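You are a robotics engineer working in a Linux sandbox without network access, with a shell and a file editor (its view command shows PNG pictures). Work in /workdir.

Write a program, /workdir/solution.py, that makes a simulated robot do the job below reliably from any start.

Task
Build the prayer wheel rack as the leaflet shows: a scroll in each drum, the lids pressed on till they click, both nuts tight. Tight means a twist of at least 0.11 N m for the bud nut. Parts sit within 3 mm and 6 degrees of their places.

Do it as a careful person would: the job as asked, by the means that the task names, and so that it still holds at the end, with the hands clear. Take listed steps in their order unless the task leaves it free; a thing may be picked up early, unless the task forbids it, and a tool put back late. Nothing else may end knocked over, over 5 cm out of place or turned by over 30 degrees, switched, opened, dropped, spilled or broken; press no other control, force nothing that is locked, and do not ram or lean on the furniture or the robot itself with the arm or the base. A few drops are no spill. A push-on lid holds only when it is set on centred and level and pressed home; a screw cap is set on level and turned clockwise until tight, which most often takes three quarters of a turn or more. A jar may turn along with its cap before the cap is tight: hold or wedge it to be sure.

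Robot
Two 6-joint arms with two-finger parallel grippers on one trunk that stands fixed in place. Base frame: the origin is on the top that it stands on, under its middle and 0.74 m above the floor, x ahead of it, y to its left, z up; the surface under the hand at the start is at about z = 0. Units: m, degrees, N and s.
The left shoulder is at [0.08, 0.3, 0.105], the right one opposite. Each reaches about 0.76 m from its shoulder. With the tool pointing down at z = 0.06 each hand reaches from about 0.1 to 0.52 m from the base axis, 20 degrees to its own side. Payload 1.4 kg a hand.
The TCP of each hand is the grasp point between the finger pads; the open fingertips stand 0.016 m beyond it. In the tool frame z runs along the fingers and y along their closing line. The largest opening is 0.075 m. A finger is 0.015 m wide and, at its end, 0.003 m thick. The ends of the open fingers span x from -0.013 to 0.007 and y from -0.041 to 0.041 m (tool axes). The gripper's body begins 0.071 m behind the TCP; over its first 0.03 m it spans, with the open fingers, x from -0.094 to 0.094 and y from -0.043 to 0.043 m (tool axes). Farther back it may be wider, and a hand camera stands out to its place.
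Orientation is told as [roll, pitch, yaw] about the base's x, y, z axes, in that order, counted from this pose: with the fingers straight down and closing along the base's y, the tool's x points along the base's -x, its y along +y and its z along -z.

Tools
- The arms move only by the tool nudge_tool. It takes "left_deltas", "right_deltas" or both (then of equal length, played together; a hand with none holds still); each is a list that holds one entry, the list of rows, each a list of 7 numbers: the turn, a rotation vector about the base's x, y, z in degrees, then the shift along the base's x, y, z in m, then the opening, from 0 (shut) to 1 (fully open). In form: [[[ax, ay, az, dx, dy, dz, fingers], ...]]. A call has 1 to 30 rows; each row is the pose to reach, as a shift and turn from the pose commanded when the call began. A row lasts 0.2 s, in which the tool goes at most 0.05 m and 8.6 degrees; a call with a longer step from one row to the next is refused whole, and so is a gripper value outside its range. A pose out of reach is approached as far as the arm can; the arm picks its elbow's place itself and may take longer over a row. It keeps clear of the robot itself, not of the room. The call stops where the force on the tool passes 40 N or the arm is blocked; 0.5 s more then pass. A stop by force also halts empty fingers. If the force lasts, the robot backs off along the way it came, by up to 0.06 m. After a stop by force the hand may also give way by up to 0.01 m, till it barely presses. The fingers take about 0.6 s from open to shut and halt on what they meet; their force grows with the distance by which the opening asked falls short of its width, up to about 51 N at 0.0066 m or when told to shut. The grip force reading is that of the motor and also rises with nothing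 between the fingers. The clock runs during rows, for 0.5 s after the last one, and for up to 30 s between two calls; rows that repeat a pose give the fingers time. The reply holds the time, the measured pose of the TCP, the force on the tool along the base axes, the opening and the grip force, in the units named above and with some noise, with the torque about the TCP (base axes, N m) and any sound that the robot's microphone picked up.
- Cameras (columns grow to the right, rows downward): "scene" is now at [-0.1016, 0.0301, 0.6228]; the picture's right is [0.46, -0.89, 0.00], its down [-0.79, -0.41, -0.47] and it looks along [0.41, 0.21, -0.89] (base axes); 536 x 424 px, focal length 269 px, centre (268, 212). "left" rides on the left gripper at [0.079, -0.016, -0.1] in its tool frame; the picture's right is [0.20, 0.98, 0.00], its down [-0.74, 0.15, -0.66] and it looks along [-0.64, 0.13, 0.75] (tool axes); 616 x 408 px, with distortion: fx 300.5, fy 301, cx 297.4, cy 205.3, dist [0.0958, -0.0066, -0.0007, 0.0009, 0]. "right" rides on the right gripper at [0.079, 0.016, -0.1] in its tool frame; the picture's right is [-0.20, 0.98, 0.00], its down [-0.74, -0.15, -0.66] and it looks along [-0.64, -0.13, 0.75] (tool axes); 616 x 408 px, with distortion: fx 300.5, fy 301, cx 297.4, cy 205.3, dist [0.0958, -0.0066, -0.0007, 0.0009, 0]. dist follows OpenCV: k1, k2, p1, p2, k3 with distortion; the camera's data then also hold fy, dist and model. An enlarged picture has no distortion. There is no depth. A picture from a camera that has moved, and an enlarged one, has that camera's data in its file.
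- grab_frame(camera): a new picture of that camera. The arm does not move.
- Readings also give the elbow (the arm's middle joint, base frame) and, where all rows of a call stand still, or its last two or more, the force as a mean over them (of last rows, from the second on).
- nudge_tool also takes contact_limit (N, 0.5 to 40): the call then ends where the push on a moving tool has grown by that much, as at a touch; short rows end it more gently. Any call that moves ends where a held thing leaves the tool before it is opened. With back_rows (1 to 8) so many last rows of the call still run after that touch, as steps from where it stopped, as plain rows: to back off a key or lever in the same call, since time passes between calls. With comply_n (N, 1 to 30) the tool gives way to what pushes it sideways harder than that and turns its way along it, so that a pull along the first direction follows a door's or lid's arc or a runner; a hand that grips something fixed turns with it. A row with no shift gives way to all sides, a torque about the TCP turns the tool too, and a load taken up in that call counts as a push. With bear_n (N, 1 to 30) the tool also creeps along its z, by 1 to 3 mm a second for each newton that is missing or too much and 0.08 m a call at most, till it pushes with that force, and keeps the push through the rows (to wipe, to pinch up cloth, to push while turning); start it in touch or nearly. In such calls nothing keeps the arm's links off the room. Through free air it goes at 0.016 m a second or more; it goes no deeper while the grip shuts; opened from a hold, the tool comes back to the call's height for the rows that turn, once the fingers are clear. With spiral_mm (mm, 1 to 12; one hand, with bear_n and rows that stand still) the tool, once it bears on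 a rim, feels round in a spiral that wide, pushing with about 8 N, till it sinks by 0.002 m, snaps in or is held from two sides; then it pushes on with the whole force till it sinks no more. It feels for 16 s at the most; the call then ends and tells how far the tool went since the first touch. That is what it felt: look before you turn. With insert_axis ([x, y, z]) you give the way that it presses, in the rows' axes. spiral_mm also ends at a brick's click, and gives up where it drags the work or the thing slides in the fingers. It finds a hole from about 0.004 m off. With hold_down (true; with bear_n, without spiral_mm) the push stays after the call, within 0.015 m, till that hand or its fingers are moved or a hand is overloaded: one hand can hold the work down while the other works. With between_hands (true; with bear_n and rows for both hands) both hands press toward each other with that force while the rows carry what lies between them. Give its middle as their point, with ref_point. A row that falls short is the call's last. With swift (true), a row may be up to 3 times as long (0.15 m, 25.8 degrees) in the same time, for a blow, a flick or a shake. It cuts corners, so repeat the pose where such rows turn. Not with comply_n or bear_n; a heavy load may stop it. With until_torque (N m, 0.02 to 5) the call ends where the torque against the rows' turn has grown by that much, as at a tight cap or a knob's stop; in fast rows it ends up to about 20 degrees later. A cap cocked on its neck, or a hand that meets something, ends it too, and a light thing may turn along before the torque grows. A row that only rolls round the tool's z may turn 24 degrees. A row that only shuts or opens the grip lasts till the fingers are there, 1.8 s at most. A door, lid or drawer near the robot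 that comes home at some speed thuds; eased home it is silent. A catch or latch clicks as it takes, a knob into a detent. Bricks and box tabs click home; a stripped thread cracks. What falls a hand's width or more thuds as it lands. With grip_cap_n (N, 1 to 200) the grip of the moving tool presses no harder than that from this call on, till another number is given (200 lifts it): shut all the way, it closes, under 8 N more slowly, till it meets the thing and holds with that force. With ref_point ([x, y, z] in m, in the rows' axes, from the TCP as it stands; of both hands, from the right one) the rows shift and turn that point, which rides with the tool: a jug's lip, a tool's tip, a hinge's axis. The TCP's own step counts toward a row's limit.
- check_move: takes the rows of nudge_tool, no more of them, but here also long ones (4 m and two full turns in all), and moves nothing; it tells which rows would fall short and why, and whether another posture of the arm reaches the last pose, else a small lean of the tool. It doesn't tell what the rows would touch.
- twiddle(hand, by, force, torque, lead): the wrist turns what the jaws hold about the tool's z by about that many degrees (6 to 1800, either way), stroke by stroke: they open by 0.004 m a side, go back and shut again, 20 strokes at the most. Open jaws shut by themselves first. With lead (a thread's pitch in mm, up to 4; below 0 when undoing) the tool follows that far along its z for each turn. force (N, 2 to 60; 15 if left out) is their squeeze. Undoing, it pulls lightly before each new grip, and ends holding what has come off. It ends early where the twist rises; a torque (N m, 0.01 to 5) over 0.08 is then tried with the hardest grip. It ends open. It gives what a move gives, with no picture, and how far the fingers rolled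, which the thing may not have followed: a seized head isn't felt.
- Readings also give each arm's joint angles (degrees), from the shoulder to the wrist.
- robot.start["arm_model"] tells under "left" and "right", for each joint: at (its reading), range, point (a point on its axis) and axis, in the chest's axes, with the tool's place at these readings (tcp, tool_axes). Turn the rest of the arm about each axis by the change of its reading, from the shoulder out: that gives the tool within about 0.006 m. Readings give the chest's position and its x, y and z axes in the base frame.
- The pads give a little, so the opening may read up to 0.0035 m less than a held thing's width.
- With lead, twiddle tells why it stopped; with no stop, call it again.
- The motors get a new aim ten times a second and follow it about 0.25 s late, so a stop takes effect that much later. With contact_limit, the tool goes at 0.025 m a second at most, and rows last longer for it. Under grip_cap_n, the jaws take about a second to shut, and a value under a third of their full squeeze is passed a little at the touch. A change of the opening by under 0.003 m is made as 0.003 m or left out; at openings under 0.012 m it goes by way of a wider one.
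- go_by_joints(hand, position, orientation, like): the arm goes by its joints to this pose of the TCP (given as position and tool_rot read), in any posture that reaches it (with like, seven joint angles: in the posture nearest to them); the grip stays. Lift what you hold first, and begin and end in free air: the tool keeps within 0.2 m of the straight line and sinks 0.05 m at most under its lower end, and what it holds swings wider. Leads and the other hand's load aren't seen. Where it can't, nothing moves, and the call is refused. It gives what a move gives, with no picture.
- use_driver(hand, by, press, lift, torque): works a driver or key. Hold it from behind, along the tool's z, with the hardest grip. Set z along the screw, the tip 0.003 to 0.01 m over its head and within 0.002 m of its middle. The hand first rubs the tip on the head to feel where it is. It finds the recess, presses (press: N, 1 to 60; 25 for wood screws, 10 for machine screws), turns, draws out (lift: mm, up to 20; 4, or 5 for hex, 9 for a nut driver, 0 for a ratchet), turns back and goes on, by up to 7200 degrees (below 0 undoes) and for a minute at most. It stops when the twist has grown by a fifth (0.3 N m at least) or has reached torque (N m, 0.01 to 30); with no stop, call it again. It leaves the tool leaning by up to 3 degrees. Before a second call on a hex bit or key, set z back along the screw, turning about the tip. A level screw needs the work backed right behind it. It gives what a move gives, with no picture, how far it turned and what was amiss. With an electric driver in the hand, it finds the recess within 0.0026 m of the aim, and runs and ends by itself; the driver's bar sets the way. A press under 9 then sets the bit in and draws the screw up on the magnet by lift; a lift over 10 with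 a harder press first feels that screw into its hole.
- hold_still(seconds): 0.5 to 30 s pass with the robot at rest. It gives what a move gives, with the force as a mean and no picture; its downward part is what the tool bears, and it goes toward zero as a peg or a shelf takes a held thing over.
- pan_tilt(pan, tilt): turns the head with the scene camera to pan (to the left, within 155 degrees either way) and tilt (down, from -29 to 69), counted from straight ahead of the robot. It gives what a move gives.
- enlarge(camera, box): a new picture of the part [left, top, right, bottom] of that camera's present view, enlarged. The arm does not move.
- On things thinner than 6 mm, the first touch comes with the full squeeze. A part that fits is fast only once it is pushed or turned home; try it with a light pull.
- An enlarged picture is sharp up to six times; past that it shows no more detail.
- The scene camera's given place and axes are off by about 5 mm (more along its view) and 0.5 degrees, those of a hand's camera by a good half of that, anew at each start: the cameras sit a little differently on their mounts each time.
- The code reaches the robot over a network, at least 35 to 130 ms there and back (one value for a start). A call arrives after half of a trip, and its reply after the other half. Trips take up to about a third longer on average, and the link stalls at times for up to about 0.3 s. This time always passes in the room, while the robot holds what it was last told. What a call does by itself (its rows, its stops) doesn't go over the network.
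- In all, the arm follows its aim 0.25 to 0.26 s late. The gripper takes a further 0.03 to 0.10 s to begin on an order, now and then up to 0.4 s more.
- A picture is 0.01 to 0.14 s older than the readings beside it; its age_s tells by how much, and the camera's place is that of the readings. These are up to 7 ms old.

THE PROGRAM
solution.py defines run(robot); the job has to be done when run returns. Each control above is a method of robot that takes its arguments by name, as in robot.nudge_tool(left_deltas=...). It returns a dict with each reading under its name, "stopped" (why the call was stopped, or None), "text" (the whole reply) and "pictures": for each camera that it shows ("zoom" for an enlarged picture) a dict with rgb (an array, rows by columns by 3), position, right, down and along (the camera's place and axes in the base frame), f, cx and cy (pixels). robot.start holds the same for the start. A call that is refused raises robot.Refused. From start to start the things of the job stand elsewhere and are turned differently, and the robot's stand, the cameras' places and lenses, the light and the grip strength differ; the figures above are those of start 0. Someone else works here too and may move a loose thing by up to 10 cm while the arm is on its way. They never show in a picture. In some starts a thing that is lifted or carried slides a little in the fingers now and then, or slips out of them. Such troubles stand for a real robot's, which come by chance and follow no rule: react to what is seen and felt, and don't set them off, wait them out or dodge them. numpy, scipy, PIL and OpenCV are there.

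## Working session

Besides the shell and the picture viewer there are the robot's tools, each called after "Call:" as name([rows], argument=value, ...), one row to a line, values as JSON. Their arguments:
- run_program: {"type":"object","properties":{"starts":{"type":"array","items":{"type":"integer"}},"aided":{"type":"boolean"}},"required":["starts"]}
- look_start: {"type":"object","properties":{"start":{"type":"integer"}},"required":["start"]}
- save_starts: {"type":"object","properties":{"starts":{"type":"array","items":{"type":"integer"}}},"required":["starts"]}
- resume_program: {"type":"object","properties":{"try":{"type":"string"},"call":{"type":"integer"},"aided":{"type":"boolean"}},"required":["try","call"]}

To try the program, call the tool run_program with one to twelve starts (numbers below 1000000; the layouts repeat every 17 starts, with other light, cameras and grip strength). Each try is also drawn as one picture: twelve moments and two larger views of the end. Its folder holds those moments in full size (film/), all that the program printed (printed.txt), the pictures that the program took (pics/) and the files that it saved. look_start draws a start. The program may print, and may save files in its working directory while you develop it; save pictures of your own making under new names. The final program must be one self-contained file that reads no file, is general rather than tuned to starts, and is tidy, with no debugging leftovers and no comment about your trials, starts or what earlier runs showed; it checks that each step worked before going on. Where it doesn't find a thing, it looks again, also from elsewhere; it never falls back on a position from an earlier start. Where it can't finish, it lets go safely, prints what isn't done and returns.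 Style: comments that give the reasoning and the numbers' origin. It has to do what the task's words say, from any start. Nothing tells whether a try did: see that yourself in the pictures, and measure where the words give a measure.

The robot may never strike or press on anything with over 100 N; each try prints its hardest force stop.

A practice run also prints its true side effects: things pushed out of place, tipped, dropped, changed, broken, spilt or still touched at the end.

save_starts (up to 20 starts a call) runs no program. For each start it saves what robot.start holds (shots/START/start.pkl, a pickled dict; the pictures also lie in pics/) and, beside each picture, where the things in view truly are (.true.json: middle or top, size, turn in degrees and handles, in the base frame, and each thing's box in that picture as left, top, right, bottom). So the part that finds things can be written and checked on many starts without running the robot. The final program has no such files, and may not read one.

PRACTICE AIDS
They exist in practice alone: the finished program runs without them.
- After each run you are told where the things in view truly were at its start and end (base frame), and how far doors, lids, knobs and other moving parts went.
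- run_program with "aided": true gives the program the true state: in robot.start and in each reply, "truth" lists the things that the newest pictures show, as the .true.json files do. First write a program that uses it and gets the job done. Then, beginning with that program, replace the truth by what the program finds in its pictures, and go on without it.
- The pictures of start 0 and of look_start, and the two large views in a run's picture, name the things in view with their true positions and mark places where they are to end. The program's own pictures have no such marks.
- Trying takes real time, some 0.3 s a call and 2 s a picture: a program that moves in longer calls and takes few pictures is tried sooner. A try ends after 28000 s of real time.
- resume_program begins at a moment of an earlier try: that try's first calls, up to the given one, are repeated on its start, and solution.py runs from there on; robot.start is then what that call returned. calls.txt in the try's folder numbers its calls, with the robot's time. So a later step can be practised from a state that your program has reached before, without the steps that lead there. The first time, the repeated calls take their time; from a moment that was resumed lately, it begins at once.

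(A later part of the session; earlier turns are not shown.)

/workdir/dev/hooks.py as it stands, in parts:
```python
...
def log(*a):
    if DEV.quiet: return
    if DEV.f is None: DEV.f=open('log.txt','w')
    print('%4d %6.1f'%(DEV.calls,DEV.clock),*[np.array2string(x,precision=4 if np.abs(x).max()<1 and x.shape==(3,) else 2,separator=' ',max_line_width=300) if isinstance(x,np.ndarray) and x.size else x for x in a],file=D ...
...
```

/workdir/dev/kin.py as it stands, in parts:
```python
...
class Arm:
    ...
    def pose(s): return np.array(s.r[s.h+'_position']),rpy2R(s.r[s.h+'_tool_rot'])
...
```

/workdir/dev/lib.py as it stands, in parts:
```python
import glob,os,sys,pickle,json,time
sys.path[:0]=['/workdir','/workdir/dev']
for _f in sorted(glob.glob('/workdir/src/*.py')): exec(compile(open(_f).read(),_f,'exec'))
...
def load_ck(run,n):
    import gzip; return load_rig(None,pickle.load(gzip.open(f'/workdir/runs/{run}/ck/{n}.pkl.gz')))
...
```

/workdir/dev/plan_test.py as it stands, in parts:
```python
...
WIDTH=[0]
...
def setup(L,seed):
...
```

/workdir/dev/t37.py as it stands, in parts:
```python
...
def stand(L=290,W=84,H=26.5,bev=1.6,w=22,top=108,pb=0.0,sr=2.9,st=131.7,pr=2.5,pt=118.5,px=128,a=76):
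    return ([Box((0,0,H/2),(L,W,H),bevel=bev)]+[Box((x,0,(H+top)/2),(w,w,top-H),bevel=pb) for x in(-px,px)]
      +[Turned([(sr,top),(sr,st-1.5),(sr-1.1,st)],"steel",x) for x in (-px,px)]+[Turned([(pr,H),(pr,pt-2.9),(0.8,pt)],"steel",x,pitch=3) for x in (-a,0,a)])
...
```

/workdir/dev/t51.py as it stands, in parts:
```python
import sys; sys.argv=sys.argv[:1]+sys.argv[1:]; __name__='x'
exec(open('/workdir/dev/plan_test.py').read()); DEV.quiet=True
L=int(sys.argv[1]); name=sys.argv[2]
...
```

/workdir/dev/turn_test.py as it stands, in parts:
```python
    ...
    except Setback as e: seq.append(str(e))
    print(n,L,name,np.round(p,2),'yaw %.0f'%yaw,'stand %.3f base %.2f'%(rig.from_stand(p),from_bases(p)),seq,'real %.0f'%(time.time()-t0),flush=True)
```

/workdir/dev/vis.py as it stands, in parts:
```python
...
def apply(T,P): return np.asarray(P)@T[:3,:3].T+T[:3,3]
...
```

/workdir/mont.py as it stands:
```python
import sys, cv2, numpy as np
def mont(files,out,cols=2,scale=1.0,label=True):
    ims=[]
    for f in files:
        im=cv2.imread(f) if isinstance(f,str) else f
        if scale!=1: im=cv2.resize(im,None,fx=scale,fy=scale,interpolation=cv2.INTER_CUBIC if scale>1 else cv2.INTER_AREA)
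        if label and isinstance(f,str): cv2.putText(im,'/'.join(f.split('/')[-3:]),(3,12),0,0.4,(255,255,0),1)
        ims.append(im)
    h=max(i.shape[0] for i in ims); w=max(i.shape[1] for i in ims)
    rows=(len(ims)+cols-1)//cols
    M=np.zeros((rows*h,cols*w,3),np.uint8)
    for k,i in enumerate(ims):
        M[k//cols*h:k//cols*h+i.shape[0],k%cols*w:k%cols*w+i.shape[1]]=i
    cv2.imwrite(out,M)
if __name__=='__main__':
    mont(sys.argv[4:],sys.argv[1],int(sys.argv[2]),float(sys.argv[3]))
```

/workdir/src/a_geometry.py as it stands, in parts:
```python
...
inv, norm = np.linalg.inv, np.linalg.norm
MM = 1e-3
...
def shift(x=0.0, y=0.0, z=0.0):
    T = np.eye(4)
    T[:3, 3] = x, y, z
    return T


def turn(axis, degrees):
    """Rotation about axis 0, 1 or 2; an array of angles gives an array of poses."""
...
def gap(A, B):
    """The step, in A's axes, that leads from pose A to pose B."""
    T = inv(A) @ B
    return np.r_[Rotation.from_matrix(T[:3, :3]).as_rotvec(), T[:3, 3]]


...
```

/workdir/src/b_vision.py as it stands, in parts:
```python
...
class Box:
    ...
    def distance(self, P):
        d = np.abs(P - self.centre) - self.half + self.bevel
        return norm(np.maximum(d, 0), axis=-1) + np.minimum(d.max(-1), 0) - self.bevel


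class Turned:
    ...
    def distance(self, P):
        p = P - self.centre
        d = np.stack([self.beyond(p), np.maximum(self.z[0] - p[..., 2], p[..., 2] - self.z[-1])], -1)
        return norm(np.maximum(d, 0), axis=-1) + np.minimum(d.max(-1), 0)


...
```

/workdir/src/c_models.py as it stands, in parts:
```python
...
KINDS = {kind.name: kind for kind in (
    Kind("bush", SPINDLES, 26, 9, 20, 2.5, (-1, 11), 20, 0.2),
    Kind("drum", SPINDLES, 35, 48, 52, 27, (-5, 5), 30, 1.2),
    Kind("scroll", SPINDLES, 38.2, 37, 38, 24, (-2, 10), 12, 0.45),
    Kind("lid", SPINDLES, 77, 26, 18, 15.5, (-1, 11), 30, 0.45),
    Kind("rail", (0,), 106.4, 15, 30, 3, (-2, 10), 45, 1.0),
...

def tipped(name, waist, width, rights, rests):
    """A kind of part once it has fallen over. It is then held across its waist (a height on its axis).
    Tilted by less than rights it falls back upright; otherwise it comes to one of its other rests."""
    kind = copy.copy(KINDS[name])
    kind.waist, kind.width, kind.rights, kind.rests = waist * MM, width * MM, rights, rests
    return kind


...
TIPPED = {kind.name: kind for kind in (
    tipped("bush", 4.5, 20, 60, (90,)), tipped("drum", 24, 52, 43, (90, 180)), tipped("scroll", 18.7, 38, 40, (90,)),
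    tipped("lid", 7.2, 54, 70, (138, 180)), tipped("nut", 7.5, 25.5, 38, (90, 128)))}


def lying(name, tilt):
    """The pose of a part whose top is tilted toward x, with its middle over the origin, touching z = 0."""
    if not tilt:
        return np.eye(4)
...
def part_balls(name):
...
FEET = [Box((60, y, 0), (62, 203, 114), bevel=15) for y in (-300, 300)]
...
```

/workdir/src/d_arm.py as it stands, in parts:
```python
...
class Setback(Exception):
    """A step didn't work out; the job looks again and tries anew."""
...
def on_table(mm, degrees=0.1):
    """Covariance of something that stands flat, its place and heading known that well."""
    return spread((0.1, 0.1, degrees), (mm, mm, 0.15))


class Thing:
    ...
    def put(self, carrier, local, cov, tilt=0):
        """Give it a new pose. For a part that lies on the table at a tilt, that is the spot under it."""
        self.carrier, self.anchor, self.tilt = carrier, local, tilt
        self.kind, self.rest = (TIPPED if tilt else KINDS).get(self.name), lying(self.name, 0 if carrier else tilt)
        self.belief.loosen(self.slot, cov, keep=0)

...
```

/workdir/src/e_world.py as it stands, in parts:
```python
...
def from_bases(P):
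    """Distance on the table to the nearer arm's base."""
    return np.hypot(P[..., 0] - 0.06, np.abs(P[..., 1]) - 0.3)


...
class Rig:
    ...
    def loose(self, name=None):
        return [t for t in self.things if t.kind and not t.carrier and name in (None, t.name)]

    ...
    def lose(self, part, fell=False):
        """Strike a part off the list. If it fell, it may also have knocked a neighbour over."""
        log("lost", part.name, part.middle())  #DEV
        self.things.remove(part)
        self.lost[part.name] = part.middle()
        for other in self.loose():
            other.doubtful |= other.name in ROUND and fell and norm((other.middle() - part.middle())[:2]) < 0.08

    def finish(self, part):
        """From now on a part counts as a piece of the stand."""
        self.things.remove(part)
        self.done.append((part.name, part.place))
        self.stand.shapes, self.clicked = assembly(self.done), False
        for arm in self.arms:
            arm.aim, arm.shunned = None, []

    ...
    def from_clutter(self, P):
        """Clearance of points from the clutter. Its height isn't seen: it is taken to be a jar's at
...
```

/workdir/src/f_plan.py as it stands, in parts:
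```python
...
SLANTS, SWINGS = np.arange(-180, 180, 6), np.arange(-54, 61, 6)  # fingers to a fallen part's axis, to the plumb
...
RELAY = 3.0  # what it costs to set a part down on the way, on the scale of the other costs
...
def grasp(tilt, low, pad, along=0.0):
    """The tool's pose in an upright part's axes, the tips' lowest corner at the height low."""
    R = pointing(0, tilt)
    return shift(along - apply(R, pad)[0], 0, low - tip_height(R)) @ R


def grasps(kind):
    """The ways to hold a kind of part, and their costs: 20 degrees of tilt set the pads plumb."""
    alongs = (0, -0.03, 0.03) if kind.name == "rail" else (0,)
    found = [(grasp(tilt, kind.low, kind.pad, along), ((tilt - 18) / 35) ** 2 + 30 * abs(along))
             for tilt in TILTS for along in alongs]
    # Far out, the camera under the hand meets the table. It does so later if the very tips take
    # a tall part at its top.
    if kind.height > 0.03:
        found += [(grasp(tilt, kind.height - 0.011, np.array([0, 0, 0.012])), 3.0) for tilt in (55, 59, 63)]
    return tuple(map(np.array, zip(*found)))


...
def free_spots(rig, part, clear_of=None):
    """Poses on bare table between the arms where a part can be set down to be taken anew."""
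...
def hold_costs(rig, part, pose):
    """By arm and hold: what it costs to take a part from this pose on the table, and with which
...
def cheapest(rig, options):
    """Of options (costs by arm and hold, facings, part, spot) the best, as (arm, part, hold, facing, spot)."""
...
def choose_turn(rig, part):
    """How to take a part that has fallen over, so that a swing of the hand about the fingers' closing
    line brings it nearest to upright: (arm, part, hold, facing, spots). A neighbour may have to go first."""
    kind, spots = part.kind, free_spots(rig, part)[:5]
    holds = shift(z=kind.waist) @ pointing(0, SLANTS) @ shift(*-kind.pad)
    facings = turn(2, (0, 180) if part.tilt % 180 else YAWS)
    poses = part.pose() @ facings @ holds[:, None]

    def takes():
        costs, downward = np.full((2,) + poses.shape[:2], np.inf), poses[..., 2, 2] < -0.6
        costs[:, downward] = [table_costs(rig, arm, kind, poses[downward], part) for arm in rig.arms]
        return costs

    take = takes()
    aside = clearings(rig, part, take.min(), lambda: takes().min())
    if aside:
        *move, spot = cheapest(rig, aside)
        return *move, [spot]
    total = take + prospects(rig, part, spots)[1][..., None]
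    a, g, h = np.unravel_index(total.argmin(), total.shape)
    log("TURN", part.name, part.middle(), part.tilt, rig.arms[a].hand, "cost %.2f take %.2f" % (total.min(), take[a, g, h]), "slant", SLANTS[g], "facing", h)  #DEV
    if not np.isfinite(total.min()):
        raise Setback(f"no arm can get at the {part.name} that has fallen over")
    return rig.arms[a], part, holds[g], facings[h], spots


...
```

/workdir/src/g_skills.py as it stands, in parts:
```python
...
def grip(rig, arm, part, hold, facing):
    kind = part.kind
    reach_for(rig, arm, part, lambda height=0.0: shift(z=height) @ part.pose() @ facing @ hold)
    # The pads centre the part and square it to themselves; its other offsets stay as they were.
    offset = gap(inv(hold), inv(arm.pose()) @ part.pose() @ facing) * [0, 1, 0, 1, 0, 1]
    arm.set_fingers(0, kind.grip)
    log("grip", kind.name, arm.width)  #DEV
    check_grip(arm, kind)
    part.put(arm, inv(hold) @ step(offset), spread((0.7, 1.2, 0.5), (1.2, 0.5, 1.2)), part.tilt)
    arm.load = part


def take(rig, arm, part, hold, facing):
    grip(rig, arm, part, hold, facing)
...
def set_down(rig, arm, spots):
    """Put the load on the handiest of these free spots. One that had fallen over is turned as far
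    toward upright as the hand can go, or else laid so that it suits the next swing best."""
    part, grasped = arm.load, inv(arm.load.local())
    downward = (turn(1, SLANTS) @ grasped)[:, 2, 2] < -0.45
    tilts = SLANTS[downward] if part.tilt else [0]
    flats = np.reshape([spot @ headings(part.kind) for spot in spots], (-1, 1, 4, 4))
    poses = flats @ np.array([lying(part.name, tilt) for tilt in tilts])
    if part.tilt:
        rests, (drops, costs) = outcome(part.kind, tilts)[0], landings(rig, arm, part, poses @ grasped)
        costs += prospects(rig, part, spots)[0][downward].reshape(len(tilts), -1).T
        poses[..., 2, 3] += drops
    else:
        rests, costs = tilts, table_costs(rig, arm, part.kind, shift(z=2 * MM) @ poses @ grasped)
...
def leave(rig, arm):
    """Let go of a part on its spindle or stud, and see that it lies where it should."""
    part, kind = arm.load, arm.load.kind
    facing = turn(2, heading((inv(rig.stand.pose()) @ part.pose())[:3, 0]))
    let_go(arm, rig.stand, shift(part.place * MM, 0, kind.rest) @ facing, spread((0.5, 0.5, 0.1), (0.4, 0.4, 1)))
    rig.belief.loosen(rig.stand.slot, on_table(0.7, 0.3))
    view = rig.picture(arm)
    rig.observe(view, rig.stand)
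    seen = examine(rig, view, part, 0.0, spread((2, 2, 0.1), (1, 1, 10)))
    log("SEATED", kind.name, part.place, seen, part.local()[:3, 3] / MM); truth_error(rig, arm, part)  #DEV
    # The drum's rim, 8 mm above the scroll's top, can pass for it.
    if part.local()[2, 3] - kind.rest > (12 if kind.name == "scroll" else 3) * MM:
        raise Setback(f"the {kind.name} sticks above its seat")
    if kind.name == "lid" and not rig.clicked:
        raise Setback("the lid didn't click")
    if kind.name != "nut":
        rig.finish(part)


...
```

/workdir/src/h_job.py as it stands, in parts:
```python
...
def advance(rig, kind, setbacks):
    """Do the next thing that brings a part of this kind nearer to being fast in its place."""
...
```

```bash
cd /workdir && cp -r src bak/src_033 && cat > /tmp/e1.py <<'EOF'
import sys; sys.path.insert(0,'/workdir/dev'); from ed import *
sub('c_models','''def tipped(name, waist, width, rights, rests):
    """A kind of part once it has fallen over. It is then held across its waist (a height on its axis).
    Tilted by less than rights it falls back upright; otherwise it comes to one of its other rests."""
    kind = copy.copy(KINDS[name])
    kind.waist, kind.width, kind.rights, kind.rests = waist * MM, width * MM, rights, rests
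    return kind
''','''def variant(kind, **changes):
    kind = copy.copy(kind)
    vars(kind).update(changes)
    return kind


def tipped(name, waist, width, rights, rests):
    """A kind of part once it has fallen over. It is then held across its waist (a height on its axis).
    Tilted by less than rights it falls back upright; otherwise it comes to one of its other rests."""
    return variant(KINDS[name], waist=waist * MM, width=width * MM, rights=rights, rests=rests)
''')
sub('c_models','''tipped("nut", 7.5, 25.5, 38, (90, 128)))}
''','''tipped("nut", 7.5, 25.5, 38, (90, 128)))}
# What has rolled against something leaves no room for a finger there, and is taken by its ends.
# The fingers are flat for some 20 mm from their tips, and go no deeper than that.
ENDWISE = {name: variant(kind, width=kind.height, low=max(kind.width - 0.02, 2.5 * MM))
           for name, kind in TIPPED.items() if name in ("bush", "drum", "scroll")}
''')
sub('f_plan','''    alongs = (0, -0.03, 0.03) if kind.name == "rail" else (0,)
''','''    if kind in ENDWISE.values():
        alongs = np.tile([0, -0.2, 0.2], 2)  # as shares of its diameter
        holds = [grasp(18, kind.low, kind.pad, along * KINDS[kind.name].width) for along in alongs]
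        return inv(lying(kind.name, 90)) @ turn(2, np.repeat([90, -90], 3)) @ holds, 3 * np.abs(alongs)
    alongs = (0, -0.03, 0.03) if kind.name == "rail" else (0,)
''')
sub('f_plan','''    line brings it nearest to upright: (arm, part, hold, facing, spots). A neighbour may have to go first."""
    kind, spots = part.kind, free_spots(rig, part)[:5]
''','''    line brings it nearest to upright: (arm, part, hold, facing, spots). A neighbour may have to go
    first, or the part may have to be laid in the open."""
    kind, spots = TIPPED[part.name], free_spots(rig, part)[:5]
''')
sub('f_plan','''        *move, spot = cheapest(rig, aside)
        return *move, [spot]
    total''','''        *move, spot = cheapest(rig, aside)
        return *move, [spot]
    if part.tilt == 90 and part.name in ENDWISE and take.min() > RELAY:
        part.kind = ENDWISE[part.name]
        by_ends, facing = hold_costs(rig, part, part.pose())
        if by_ends.min() + RELAY < take.min():
            return *cheapest(rig, [(by_ends, facing, part, None)])[:-1], spots
    part.kind = kind
    total''')
sub('g_skills','''    offset = gap(inv(hold), inv(arm.pose()) @ part.pose() @ facing) * [0, 1, 0, 1, 0, 1]
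''','''    line = np.abs(hold[:3, 1])
    offset = gap(inv(hold), inv(arm.pose()) @ part.pose() @ facing) * np.r_[line, 1 - line]
''')
sub('g_skills','''    arm.load = part


def take''','''    arm.load, part.kind = part, kind


def take''')
sub('g_skills','''    downward = (turn(1, SLANTS) @ grasped)[:, 2, 2] < -0.45
''','''    across, along = (turn(1, SLANTS) @ grasped)[:, 2, 1:3].T  # how the closing line and the fingers rise
    downward = (along < -0.45) & (np.abs(across) < np.abs(across).min() + 0.15)
''')
sub('g_skills','''    # The drum's rim, 8 mm above''','''    if kind.name == "rail" and not seen:  # one hole may have been taken for another
        rig.lose(part)
        raise Setback("the rail isn't seen on its seat")
    # The drum's rim, 8 mm above''')
EOF
python /tmp/e1.py && cat > dev/t81.py <<'EOF'
exec(open('/workdir/dev/lib.py').read()); os.chdir('/tmp')
rig=load_ck('033_start195',308)
part=[p for p in rig.loose('drum') if p.tilt][0]
print(choose_turn(rig,part)[0].hand, part.kind.width); print(open('log.txt').read())
EOF
OMP_NUM_THREADS=1 python dev/t81.py; cat dev/plan_test.py dev/x_res.py
```

```text
right 0.048
 308    0.0 PLAN drum [-0.0986 -0.028   0.0269] right grasp 0 facing -60 lean 0 cost 2.16 None

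"""python dev/plan_test.py L [seed]: the whole job without pictures; the belief is the truth"""
import sys
exec(open('/workdir/dev/fake.py').read().split("if __name__")[0].replace("exec(compile(open('/workdir/solution.py').read(),'/workdir/solution.py','exec'))","exec(open('/workdir/dev/lib.py').read())"))
class Stub(Fake):
    def render(s,c,box=None): return s.S['pictures'][c]
    def fingers(s,h,w): s.w[h]=w if w>0 else WIDTH[0]
    def nudge_tool(s,**k):
        r=Fake.nudge_tool(s,**k); r['heard']='snap' if WIDTH[0]==KINDS['lid'].width else None; return r
WIDTH=[0]
def look(rig,arm,thing=None): return None
def examine(*a): return True
Rig.observe=lambda *a: True
Rig.picture=lambda *a: None
Rig.in_sight=lambda *a: False
Rig.survey=lambda *a: None
def explore(*a): pass
def truth_error(*a): pass
def checkpoint(*a): pass
_reach=reach_for
def reach_for(rig,arm,part,goal): WIDTH[0]=part.kind.width; _reach(rig,arm,part,goal)
def gauge(*a): pass
def inspect(rig,part): part.doubtful=False
def align(*a,**k): pass
def look_on_stand(*a): pass
LOADED=LOADED*0
def tighten(rig,nut):
    arm,hold,arc=choose_stroke(rig,nut); reach_for(rig,arm,nut,lambda height=0.0: shift(z=height)@nut.pose()@turn(2,arc[0])@hold); rig.finish(nut); rise(arm,0.05)
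def setup(L,seed):
    R=Stub(L+17*seed)
    for h in SIDE: R.off[h]*=0
    rig=Rig(R); rng=np.random.default_rng(seed*17+L)
    for a in rig.arms: rig.belief.x[a.slot]=rng.multivariate_normal(np.zeros(len(a.slot)),a.unknown)*0.7*bool(seed)
    for k,x,y,yaw in layout(L):
        t=Thing(rig.belief,k,shift(x,y)@turn(2,yaw),on_table(1)); rig.things.append(t)
        if k=='stand': rig.stand=t
    seen={}
    for f in glob.glob(f'/workdir/shots/{L}/pics/*.true.json'):
        for t in json.load(open(f))['things']:
            if t['name'] not in NAMES.values() and 'size' in t and 'centre' in t: seen[(t['name'],tuple(t['centre']))]=t
    for t in seen.values():
        if max(t['size'])<0.6: rig.covered|=Box((0,0,0),np.array(t['size'])/MM).distance(apply(inv(shift(*t['centre'][:2])@turn(2,t.get('yaw',0))),GRID))<0.005
    rig.bare=~rig.covered; rig.map_clutter()
    for k in KINDS:
        n=sum(t.name==k for t in rig.things)
        if n<len(KINDS[k].places):
            t=Thing(rig.belief,k,np.eye(4),on_table(1)); t.anchor=free_spots(rig,t)[0]; rig.things.append(t)
    for a in rig.arms: a.swing([tucked(a,a.q[0]),tucked(a,60*SIDE[a.hand])])
    return rig
if __name__=='__main__':
    L=int(sys.argv[1]); seed=int(sys.argv[2]) if sys.argv[2:] else 0
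    os.makedirs(f'/workdir/fake/p{L}_{seed}',exist_ok=True); os.chdir(f'/workdir/fake/p{L}_{seed}'); t0=time.time()
    rig=setup(L,seed); import io
    with contextlib.redirect_stdout(io.StringIO()) as out: build(rig); stow(rig)
    print(L,seed,'done',len(rig.done),'clock %.0f real %.0f'%(rig.robot.clock,time.time()-t0),out.getvalue().replace('\n',' | ')[:420],flush=True)
def run(robot):
    rig=resume(robot,'RUN/ck/CALL.pkl.gz')
    build(rig)
    stow(rig); log('FINISHED',rig.done)
```

```bash
cd /workdir && cat > dev/roll_test.py <<'EOF'
"""python dev/roll_test.py first last: parts that rolled till they met something, belief = truth"""
import sys
exec(open('/workdir/dev/plan_test.py').read().split("if __name__=='__main__':")[0])
os.makedirs('/workdir/fake/roll'+sys.argv[1],exist_ok=True); os.chdir('/workdir/fake/roll'+sys.argv[1])
for n in (map(int,sys.argv[3:]) if sys.argv[3:] else range(int(sys.argv[1]),int(sys.argv[2]))):
    rng=np.random.default_rng(n); L=n%17; rig=setup(L,1); t0=time.time()
    name=['drum','scroll','drum','scroll','bush'][n%5]
    for k in KINDS:
        if k==name: break
        for t,p in zip(rig.loose(k),KINDS[k].places): t.place=p; rig.finish(t)
    part=rig.loose(name)[rng.integers(2)]; a=part.pose()[:2,3]; b=rig.stand.pose()[:2,3]; tilt=90
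    def gaps(p,yaw):
        T=shift(*p)@turn(2,yaw)@lying(name,tilt); B=part_balls(name)[:,:3]; P=apply(T,np.vstack([B,B*[1,1,.5]]))
        return [(t.distance(P).min(),t.name) for t in rig.things if t is not part]+[(f.distance(P).min(),'foot') for f in FEET]+[(norm(P[:,:2]+[0.016,0],axis=1).min()-0.06,'post'),(rig.from_clutter(P*[1,1,0]).min()+0.01,'clutter'),(0.66-from_bases(p),'far'),(p[0]+0.2,'back')]
    free=lambda p,yaw: min(gaps(p,yaw))[0]>0.001
    while True:
        p=a+(b-a)*rng.uniform(0,0.9); yaw=rng.uniform(0,360)
        if not free(p,yaw): continue
        way=turn(2,yaw+90)[:2,0]*0.002
        while free(p+way,yaw): p=p+way
        hit=min(gaps(p,yaw))[1]
        if hit not in('far','back'): break
    part.put(None,shift(*p)@turn(2,yaw),on_table(1),tilt); seq=[tilt]; log('CASE',n)
    try:
        for k in range(5):
            if not part.tilt: break
            advance(rig,KINDS[name],0); part.doubtful=False; seq.append('%d(%.0f)'%(part.tilt,WIDTH[0]/MM))
    except Setback as e: seq.append(str(e))
    print(n,L,name,hit,np.round(p,2),'yaw %.0f'%yaw,'base %.2f'%(from_bases(p)),seq,'real %.0f'%(time.time()-t0),flush=True)
EOF
(OMP_NUM_THREADS=1 python dev/roll_test.py 0 25 > /tmp/r0.txt 2>&1 &) ; OMP_NUM_THREADS=1 python dev/roll_test.py 25 50 > /tmp/r1.txt 2>&1; sleep 20; cat /tmp/r0.txt /tmp/r1.txt | cut -c1-170
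```

```text
0 0 drum drum [0.16 0.57] yaw 293 base 0.29 [90, '90(52)', '0(52)'] real 10
1 1 scroll lid [ 0.54 -0.21] yaw 198 base 0.49 [90, '0(38)'] real 6
2 2 drum stand [ 0.26 -0.05] yaw 216 base 0.32 [90, '90(48)', '0(52)'] real 9
3 3 scroll rail [ 0.17 -0.17] yaw 288 base 0.18 [90, '90(30)', '0(38)'] real 8
4 4 bush scroll [ 0.29 -0.36] yaw 219 base 0.24 [90, '90(38)', '0(20)'] real 10
5 5 drum scroll [0.18 0.66] yaw 19 base 0.38 [90, '0(52)'] real 6
6 6 scroll stand [0.31 0.47] yaw 133 base 0.30 [90, '0(38)'] real 5
7 7 drum drum [0.27 0.31] yaw 108 base 0.21 [90, '90(52)', '0(52)'] real 9
8 8 scroll stand [ 0.53 -0.38] yaw 67 base 0.48 [90, 'no arm can get at the scroll that has fallen over'] real 2
9 9 bush stand [0.33 0.21] yaw 217 base 0.28 [90, '90(9)', '0(20)'] real 11
10 10 drum stand [ 0.28 -0.1 ] yaw 298 base 0.29 [90, '0(52)'] real 7
11 11 scroll lid [0.37 0.13] yaw 217 base 0.36 [90, '0(38)'] real 6
12 12 drum rail [0.22 0.46] yaw 126 base 0.22 [90, '0(52)'] real 5
13 13 scroll lid [ 0.14 -0.65] yaw 328 base 0.35 [90, '0(38)'] real 6
14 14 bush stand [0.34 0.28] yaw 82 base 0.29 [90, '90(9)', '0(20)'] real 9
15 15 drum rail [ 0.16 -0.22] yaw 206 base 0.13 [90, '90(52)', '0(52)'] real 10
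16 16 scroll lid [ 0.49 -0.46] yaw 224 base 0.46 [90, '0(38)'] real 6
17 0 drum scroll [0.17 0.48] yaw 201 base 0.21 [90, '90(38)', '0(52)'] real 8
18 1 scroll lid [ 0.29 -0.18] yaw 349 base 0.25 [90, '0(38)'] real 6
19 2 bush lid [0.22 0.1 ] yaw 112 base 0.25 [90, '90(18)', '0(20)'] real 8
20 3 drum stand [ 0.37 -0.18] yaw 44 base 0.34 [90, '0(52)'] real 5
21 4 scroll stand [ 0.24 -0.08] yaw 256 base 0.28 [90, '90(37)', '0(38)'] real 9
22 5 drum stand [0.24 0.43] yaw 172 base 0.23 [90, '0(52)'] real 6
23 6 scroll nut [0.24 0.66] yaw 23 base 0.40 [90, '90(26)', '0(38)'] real 8
24 7 bush clutter [ 0.63 -0.38] yaw 207 base 0.58 [90, 'no arm can get at the bush that has fallen over'] real 2
25 8 drum post [ 0.07 -0.04] yaw 78 base 0.26 [90, '90(48)', '0(52)'] real 9
26 9 scroll rail [ 0.13 -0.09] yaw 24 base 0.22 [90, '90(30)', '0(38)'] real 9
27 10 drum foot [0.12 0.2 ] yaw 106 base 0.12 [90, '90(52)', '0(52)'] real 12
28 11 scroll foot [0.03 0.17] yaw 18 base 0.13 [90, '0(38)'] real 6
29 12 bush stand [0.41 0.21] yaw 187 base 0.36 [90, 'no arm can get at the bush that has fallen over'] real 3
30 13 drum post [ 0.05 -0.06] yaw 33 base 0.24 [90, '90(48)', '0(52)'] real 9
31 14 scroll lid [0.39 0.11] yaw 18 base 0.38 [90, '0(38)'] real 6
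32 15 drum stand [ 0.23 -0.12] yaw 247 base 0.24 [90, '90(48)', '0(52)'] real 9
33 16 scroll scroll [ 0.45 -0.48] yaw 212 base 0.43 [90, '90(38)', '0(38)'] real 9
34 0 bush stand [0.35 0.32] yaw 174 base 0.29 [90, 'no arm can get at the bush that has fallen over'] real 2
35 1 drum rail [0.17 0.23] yaw 163 base 0.13 [90, '90(48)', '0(52)'] real 9
36 2 scroll clutter [ 0.45 -0.2 ] yaw 246 base 0.40 [90, 'no arm can get at the scroll that has fallen over'] real 3
37 3 drum lid [0.19 0.03] yaw 66 base 0.30 [90, '0(52)'] real 6
38 4 scroll nut [ 0.22 -0.01] yaw 259 base 0.34 [90, '0(38)'] real 6
39 5 bush stand [0.24 0.27] yaw 275 base 0.18 [90, 'no arm can get at the bush that has fallen over'] real 3
40 6 drum scroll [0.28 0.55] yaw 249 base 0.33 [90, '90(38)', '0(52)'] real 8
41 7 scroll lid [ 0.16 -0.06] yaw 184 base 0.26 [90, '0(38)'] real 6
42 8 drum drum [ 0.16 -0.12] yaw 309 base 0.21 [90, '90(48)', '0(52)'] real 9
43 9 scroll rail [ 0.16 -0.08] yaw 7 base 0.24 [90, '0(38)'] real 6
44 10 bush foot [ 0.04 -0.19] yaw 146 base 0.11 [90, 'no arm can get at the bush that has fallen over'] real 3
45 11 drum stand [0.35 0.12] yaw 147 base 0.34 [90, '90(48)', '0(52)'] real 8
46 12 scroll stand [0.29 0.17] yaw 336 base 0.27 [90, '0(38)'] real 5
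47 13 drum scroll [0.12 0.07] yaw 348 base 0.24 [90, '90(38)', '0(52)'] real 9
48 14 scroll stand [0.26 0.44] yaw 235 base 0.24 [90, '0(38)'] real 5
49 15 bush lid [ 0.37 -0.03] yaw 279 base 0.41 [90, '90(18)', '0(20)'] real 8
```

```bash
cd /workdir && ./res 033_start195 308 && df -h /workdir | tail -1
```

```text
2560 lines
/dev/vda        252G   12G   70G  14% /
```

Call:
resume_program(try="033_start195", call=308, aided=true)

```text
start 195: the program ran to its end; ended at 1504 s after 1025 calls; force stops 0; side effects: none; picture: runs/034_start195/film.png
truly, at the start (base frame, m): wheel stand middle [0.44, -0.235, 0.066], turned -49.0 degrees; bearing bush middle [0.43, -0.105, 0.005], turned 169.0 degrees; wheel drum middle [-0.072, -0.083, 0.024], turned -138.0 degrees; paper scroll middle [0.029, -0.142, 0.019], turned 66.0 degrees; bearing bush middle [0.404, -0.021, 0.005], turned -45.0 degrees; wheel drum middle [0.179, -0.06, 0.024], turned -73.0 degrees; paper scroll middle [0.583, -0.437, 0.019], turned 102.0 degrees; wheel drum middle [0.668, -0.67, 0.024], turned 79.0 degrees; paper scroll middle [0.513, -0.482, 0.019], turned 47.0 degrees; top rail middle [0.275, -0.387, 0.008], turned 10.0 degrees; drum lid middle [0.257, 0.112, 0.013], turned 32.0 degrees; drum lid middle [0.684, -0.543, 0.013], turned -97.0 degrees; drum lid middle [0.652, -0.311, 0.013], turned -178.0 degrees; bud nut middle [0.271, -0.112, 0.014], turned 104.0 degrees; bud nut middle [0.419, -0.426, 0.014], turned 46.0 degrees; lid middle [0.265, 0.35, 0.065], turned -45.0 degrees
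truly, at the end (base frame, m): wheel stand middle [0.44, -0.235, 0.066], turned -49.0 degrees; wheel drum middle [0.156, -0.001, 0.025], turned 79.0 degrees; paper scroll middle [0.029, -0.142, 0.019], turned 66.0 degrees; wheel drum middle [0.39, -0.178, 0.059], turned -155.0 degrees; paper scroll middle [0.583, -0.437, 0.019], turned 102.0 degrees; wheel drum middle [0.668, -0.67, 0.024], turned 79.0 degrees; paper scroll middle [0.513, -0.482, 0.019], turned 47.0 degrees; top rail middle [0.275, -0.387, 0.008], turned 10.0 degrees; drum lid middle [0.257, 0.112, 0.013], turned 32.0 degrees; drum lid middle [0.684, -0.543, 0.013], turned -97.0 degrees; bud nut middle [0.271, -0.112, 0.014], turned 104.0 degrees; lid middle [0.265, 0.35, 0.065], turned -45.0 degrees; beeswax tin middle [0.265, 0.35, 0.035], turned -45.0 degrees
drum: the drum isn't made out from close by
drum: the drum isn't made out from close by
drum: the drum isn't made out from close by
drum: the drum isn't made out from close by
drum: the drum isn't made out from close by
drum: the drum isn't made out from close by
drum: the drum isn't made out from close by
drum: the drum isn't made out from close by
drum: the drum isn't made out from close by
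drum: the drum isn't made out from close by
drum: the drum isn't made out from close by
drum: the drum isn't made out from close by
drum: the drum isn't made out from close by
drum: the drum isn't made out from close by
drum: the drum isn't made out from close by
drum: the drum isn't made out from close by
drum: the drum isn't made out from close by
drum: the drum isn't made out from close by
drum: the drum isn't made out from close by
drum: the drum isn't made out from close by
drum: the drum isn't made out from close by
drum: the drum isn't made out from close by
drum: the drum isn't made out from close by
```

```bash
cd /workdir && grep -v "follow\|travel\| like \|CHECKPOINT" runs/034_start195/log.txt | cut -c1-220 | head -70
```

```text
 308    0.0 PLAN drum [-0.0986 -0.028   0.0269] right grasp 0 facing -60 lean 0 cost 2.16 None
 312  289.4 fit drum right OK share 0.54 n 152 maha 3.9 d [ 0.69 -0.17 -0.06 -3.79 -2.5   2.77] sd [0.9375 0.2011 0.1991] f 300 swell 0.29
 312  289.4 fit drum right OK share 0.57 n 153 maha 3.3 d [ 1.42 -0.27 -0.13 -3.95 -2.2   2.7 ] sd [0.9394 0.2044 0.2013] f 300 swell 0.32
 312  289.4 fit drum right OK share 0.56 n 154 maha 2.3 d [ 1.63 -0.33 -0.12 -3.85 -2.21  2.71] sd [0.9467 0.2136 0.2055] f 300 swell 0.35
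 313  289.4 fit drum right BAD share 0.32 n 149 maha 1.8 d [ 0.12 -0.01  0.04 -0.53 -0.04 -0.25] sd [0.3846 0.0881 0.0972] f 990 swell 0.19
 316  291.9 fit drum right OK share 0.54 n 155 maha 1.8 d [ 0.36 -0.42  0.12  0.43 -0.23 -0.3 ] sd [0.6434 0.168  0.1148] f 300 swell 0.38
 316  291.9 fit drum right OK share 0.52 n 153 maha 1.1 d [ 0.4  -0.1  -0.03 -1.03  0.3  -2.36] sd [0.6593 0.1662 0.1167] f 300 swell 0.03
 316  291.9 fit drum right OK share 0.52 n 151 maha 0.6 d [ 0.35 -0.03 -0.03 -1.01  0.21 -2.31] sd [0.678  0.1629 0.1223] f 300 swell 0.03
 317  291.9 fit drum right OK share 0.45 n 148 maha 1.3 d [ 0.13 -0.16  0.04 -0.04 -0.07 -0.04] sd [0.2919 0.0826 0.0563] f 869 swell -0.15
 317  291.9 align drum 0 off 0.47 [ 0.16  0.2  -0.41  1.57 -0.83  0.04]
 320  294.5 fit drum right OK share 0.46 n 132 maha 0.5 d [-0.04  0.07 -0.01  0.49  0.56 -0.38] sd [0.4804 0.1404 0.1038] f 300 swell 0.11
 320  294.5 fit drum right OK share 0.46 n 132 maha 0.2 d [-0.08  0.04  0.01  0.45  0.57 -0.38] sd [0.4892 0.1597 0.1078] f 300 swell 0.30
 320  294.5 fit drum right OK share 0.48 n 132 maha 1.6 d [-1.08 -0.07 -0.07 -1.34 -0.02 -1.63] sd [0.4825 0.1723 0.1069] f 300 swell 0.31
 321  294.5 fit drum right BAD share 0.40 n 132 maha 1.6 d [ 0.02 -0.06  0.04  0.55  0.04  0.02] sd [0.2562 0.0826 0.0667] f 712 swell -0.07
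 321  294.5 align drum 0 off 1.08 [ 0.03  0.16  0.12 -1.68 -0.05  1.52]
 324  297.0 fit drum right OK share 0.45 n 132 maha 0.5 d [ 0.08 -0.08  0.07  0.43  0.1   0.13] sd [0.4147 0.1418 0.1076] f 300 swell 0.03
 324  297.0 fit drum right OK share 0.46 n 132 maha 2.2 d [-2.14  0.13 -0.06 -0.14 -1.8  -0.38] sd [0.409  0.1635 0.1052] f 300 swell 0.09
 324  297.0 fit drum right OK share 0.47 n 132 maha 0.1 d [ 1.15 -0.06  0.05  0.2   1.19  0.19] sd [0.4305 0.1581 0.1078] f 300 swell -0.11
 325  297.0 fit drum right OK share 0.45 n 132 maha 1.0 d [ 0.02 -0.09  0.05  0.35  0.02 -0.02] sd [0.2324 0.0778 0.0632] f 712 swell -0.16
 325  297.0 align drum 1 off 1.14 [ 0.54  0.41 -0.04 -2.07  0.73  0.85]
 326  299.4 grip drum 0.0473
 329  301.3 fit drum right OK share 0.50 n 120 maha 3.9 d [-0.17  0.26 -0.02  0.73 -1.07  0.94] sd [0.3442 0.3776 0.1493] f 300 swell 0.20
 329  301.3 fit drum right OK share 0.53 n 120 maha 1.1 d [-1.22 -1.1  -0.01  1.79 -0.63  1.44] sd [0.3955 0.4642 0.1742] f 300 swell 0.02
 329  301.3 fit drum right OK share 0.47 n 124 maha 0.8 d [ 1.89 -5.62  0.03  1.54 -0.88  1.7 ] sd [0.3599 0.4106 0.1365] f 300 swell -0.00
 330  301.3 fit drum right BAD share 0.35 n 120 maha 1.7 d [-0.38  0.44 -0.   -0.11 -0.1  -0.21] sd [0.1804 0.2163 0.0881] f 714 swell 0.14
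 330  301.3 held drum [ 0.11  0.23  0.21 -0.88 -0.34  0.94]
 334  311.0 fit drum right OK share 0.43 n 120 maha 0.6 d [-0.18  0.09 -0.   -0.08 -0.27 -0.09] sd [0.2756 0.3187 0.1266] f 300 swell 0.33
 334  311.0 fit drum right OK share 0.53 n 111 maha 1.7 d [ 0.89 -2.35  0.01 -0.12 -1.16 -0.23] sd [0.3421 0.3779 0.1372] f 300 swell 0.14
 334  311.0 fit drum right OK share 0.53 n 113 maha 1.0 d [ 1.35 -2.72  0.02 -0.22 -1.32 -0.13] sd [0.3433 0.3883 0.14  ] f 300 swell -0.21
 335  311.0 fit drum right BAD share 0.36 n 120 maha 1.1 d [-0.32  0.17 -0.    0.   -0.16 -0.11] sd [0.1718 0.2089 0.0874] f 714 swell 0.03
 339  315.4 set down drum [0.1516 0.0007 0.0246] off [ 1.58  0.74 -2.44] tilt 90 rest 90 cost 4.44
 366  353.4 INSPECT drum [0.1516 0.0007 0.0269] was 90 [[ 0.14  0.68  0.72]
 [-0.15 -0.68  0.71]
 [-0.61  0.34  0.72]] [(0.0, 90, 170), (0.0, 90, -10)]
 366  353.4 lost drum [0.1516 0.0007 0.0269]
 366  353.4 SETBACK the drum isn't made out from close by 
 372  358.7 fit drum scene OK share 0.71 n 156 maha 2.1 d [-0.01 -0.58  0.01  2.29  0.08 -0.06] sd [1.47 0.09 0.68] f 1436 swell -0.29
 372  358.7 found drum [ 0.1542 -0.0034  0.0268] tilt 90 heading -12
 375  361.9 fit stand scene OK share 0.74 n 385 maha 0.1 d [ 0.02 -0.02 -0.02  0.07 -0.01 -0.02] sd [0.4743 0.2369 0.4926] f 763 swell 0.02
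 381  364.9 fit stand scene OK share 0.77 n 390 maha 0.3 d [ 0.01  0.03  0.04  0.02 -0.01  0.11] sd [0.4407 0.2763 0.4876] f 666 swell -0.00
 404  398.3 INSPECT drum [ 0.1541 -0.0034  0.0268] was 90 [[-0.29 -0.64  0.71]
 [ 0.14  0.68  0.72]
 [ 0.25 -0.08  0.97]] [(0.0, 90, 170), (0.0, 90, 160), (0.0, 90, -10), (0.0, 90, -20)]
 404  398.3 lost drum [ 0.1541 -0.0034  0.0268]
 404  398.3 SETBACK the drum isn't made out from close by 
 407  401.8 TEXT go_by_joints 
 407  401.8 regained right [ 0.  -0.1  0.  -0.1  0.   0. ]
 414  410.8 fit stand scene OK share 0.76 n 390 maha 0.1 d [-0.01  0.02 -0.    0.04 -0.02  0.02] sd [0.4094 0.2583 0.4476] f 666 swell -0.01
 415  410.8 fit drum scene OK share 0.72 n 156 maha 2.1 d [-0.02 -0.62 -0.01  2.1   0.03 -0.18] sd [1.46 0.3  0.59] f 1436 swell -0.33
 415  410.8 found drum [ 0.1543 -0.0037  0.0268] tilt 90 heading -12
 418  413.8 fit stand scene OK share 0.75 n 385 maha 0.2 d [ 0.02 -0.04 -0.01 -0.01  0.11  0.03] sd [0.4181 0.2134 0.4335] f 763 swell 0.03
 448  450.5 INSPECT drum [ 0.1543 -0.0037  0.0268] was 90 [[-0.29 -0.64  0.71]
 [ 0.14  0.68  0.72]
 [ 0.24 -0.08  0.97]] [(0.0, 90, 170), (0.0, 90, -10)]
 448  450.5 lost drum [ 0.1543 -0.0037  0.0268]
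 448  450.5 SETBACK the drum isn't made out from close by 
 451  453.8 TEXT go_by_joints 
 451  453.8 regained right [0. 0. 0. 0. 0. 0.]
 459  462.8 fit drum scene OK share 0.69 n 156 maha 1.9 d [ 0.01 -0.56  0.01  2.    0.09 -0.1 ] sd [1.46 0.09 0.69] f 1440 swell -0.28
 459  462.8 found drum [ 0.1542 -0.0034  0.0268] tilt 90 heading -12
 462  466.0 fit stand scene OK share 0.75 n 385 maha 0.3 d [-0.03 -0.02  0.    0.23 -0.02  0.14] sd [0.4036 0.2076 0.4135] f 760 swell -0.04
 469  469.3 fit stand scene OK share 0.77 n 390 maha 0.0 d [-0.   -0.    0.01 -0.01  0.04  0.06] sd [0.3799 0.2409 0.411 ] f 666 swell -0.03
 494  502.9 INSPECT drum [ 0.1542 -0.0034  0.0268] was 90 [[-0.29 -0.64  0.72]
 [ 0.14  0.68  0.72]
 [ 0.24 -0.08  0.97]] [(0.0, 90, 170), (0.0, 90, 160), (0.0, 90, -20)]
 494  502.9 lost drum [ 0.1542 -0.0034  0.0268]
 494  502.9 SETBACK the drum isn't made out from close by 
 497  506.4 TEXT go_by_joints 
 497  506.4 regained right [ 0.1 -0.1  0.   0.   0.   0. ]
 504  515.4 fit stand scene OK share 0.76 n 390 maha 0.0 d [-0.   -0.    0.01  0.03  0.02  0.05] sd [0.3678 0.2344 0.3939] f 666 swell -0.03
```

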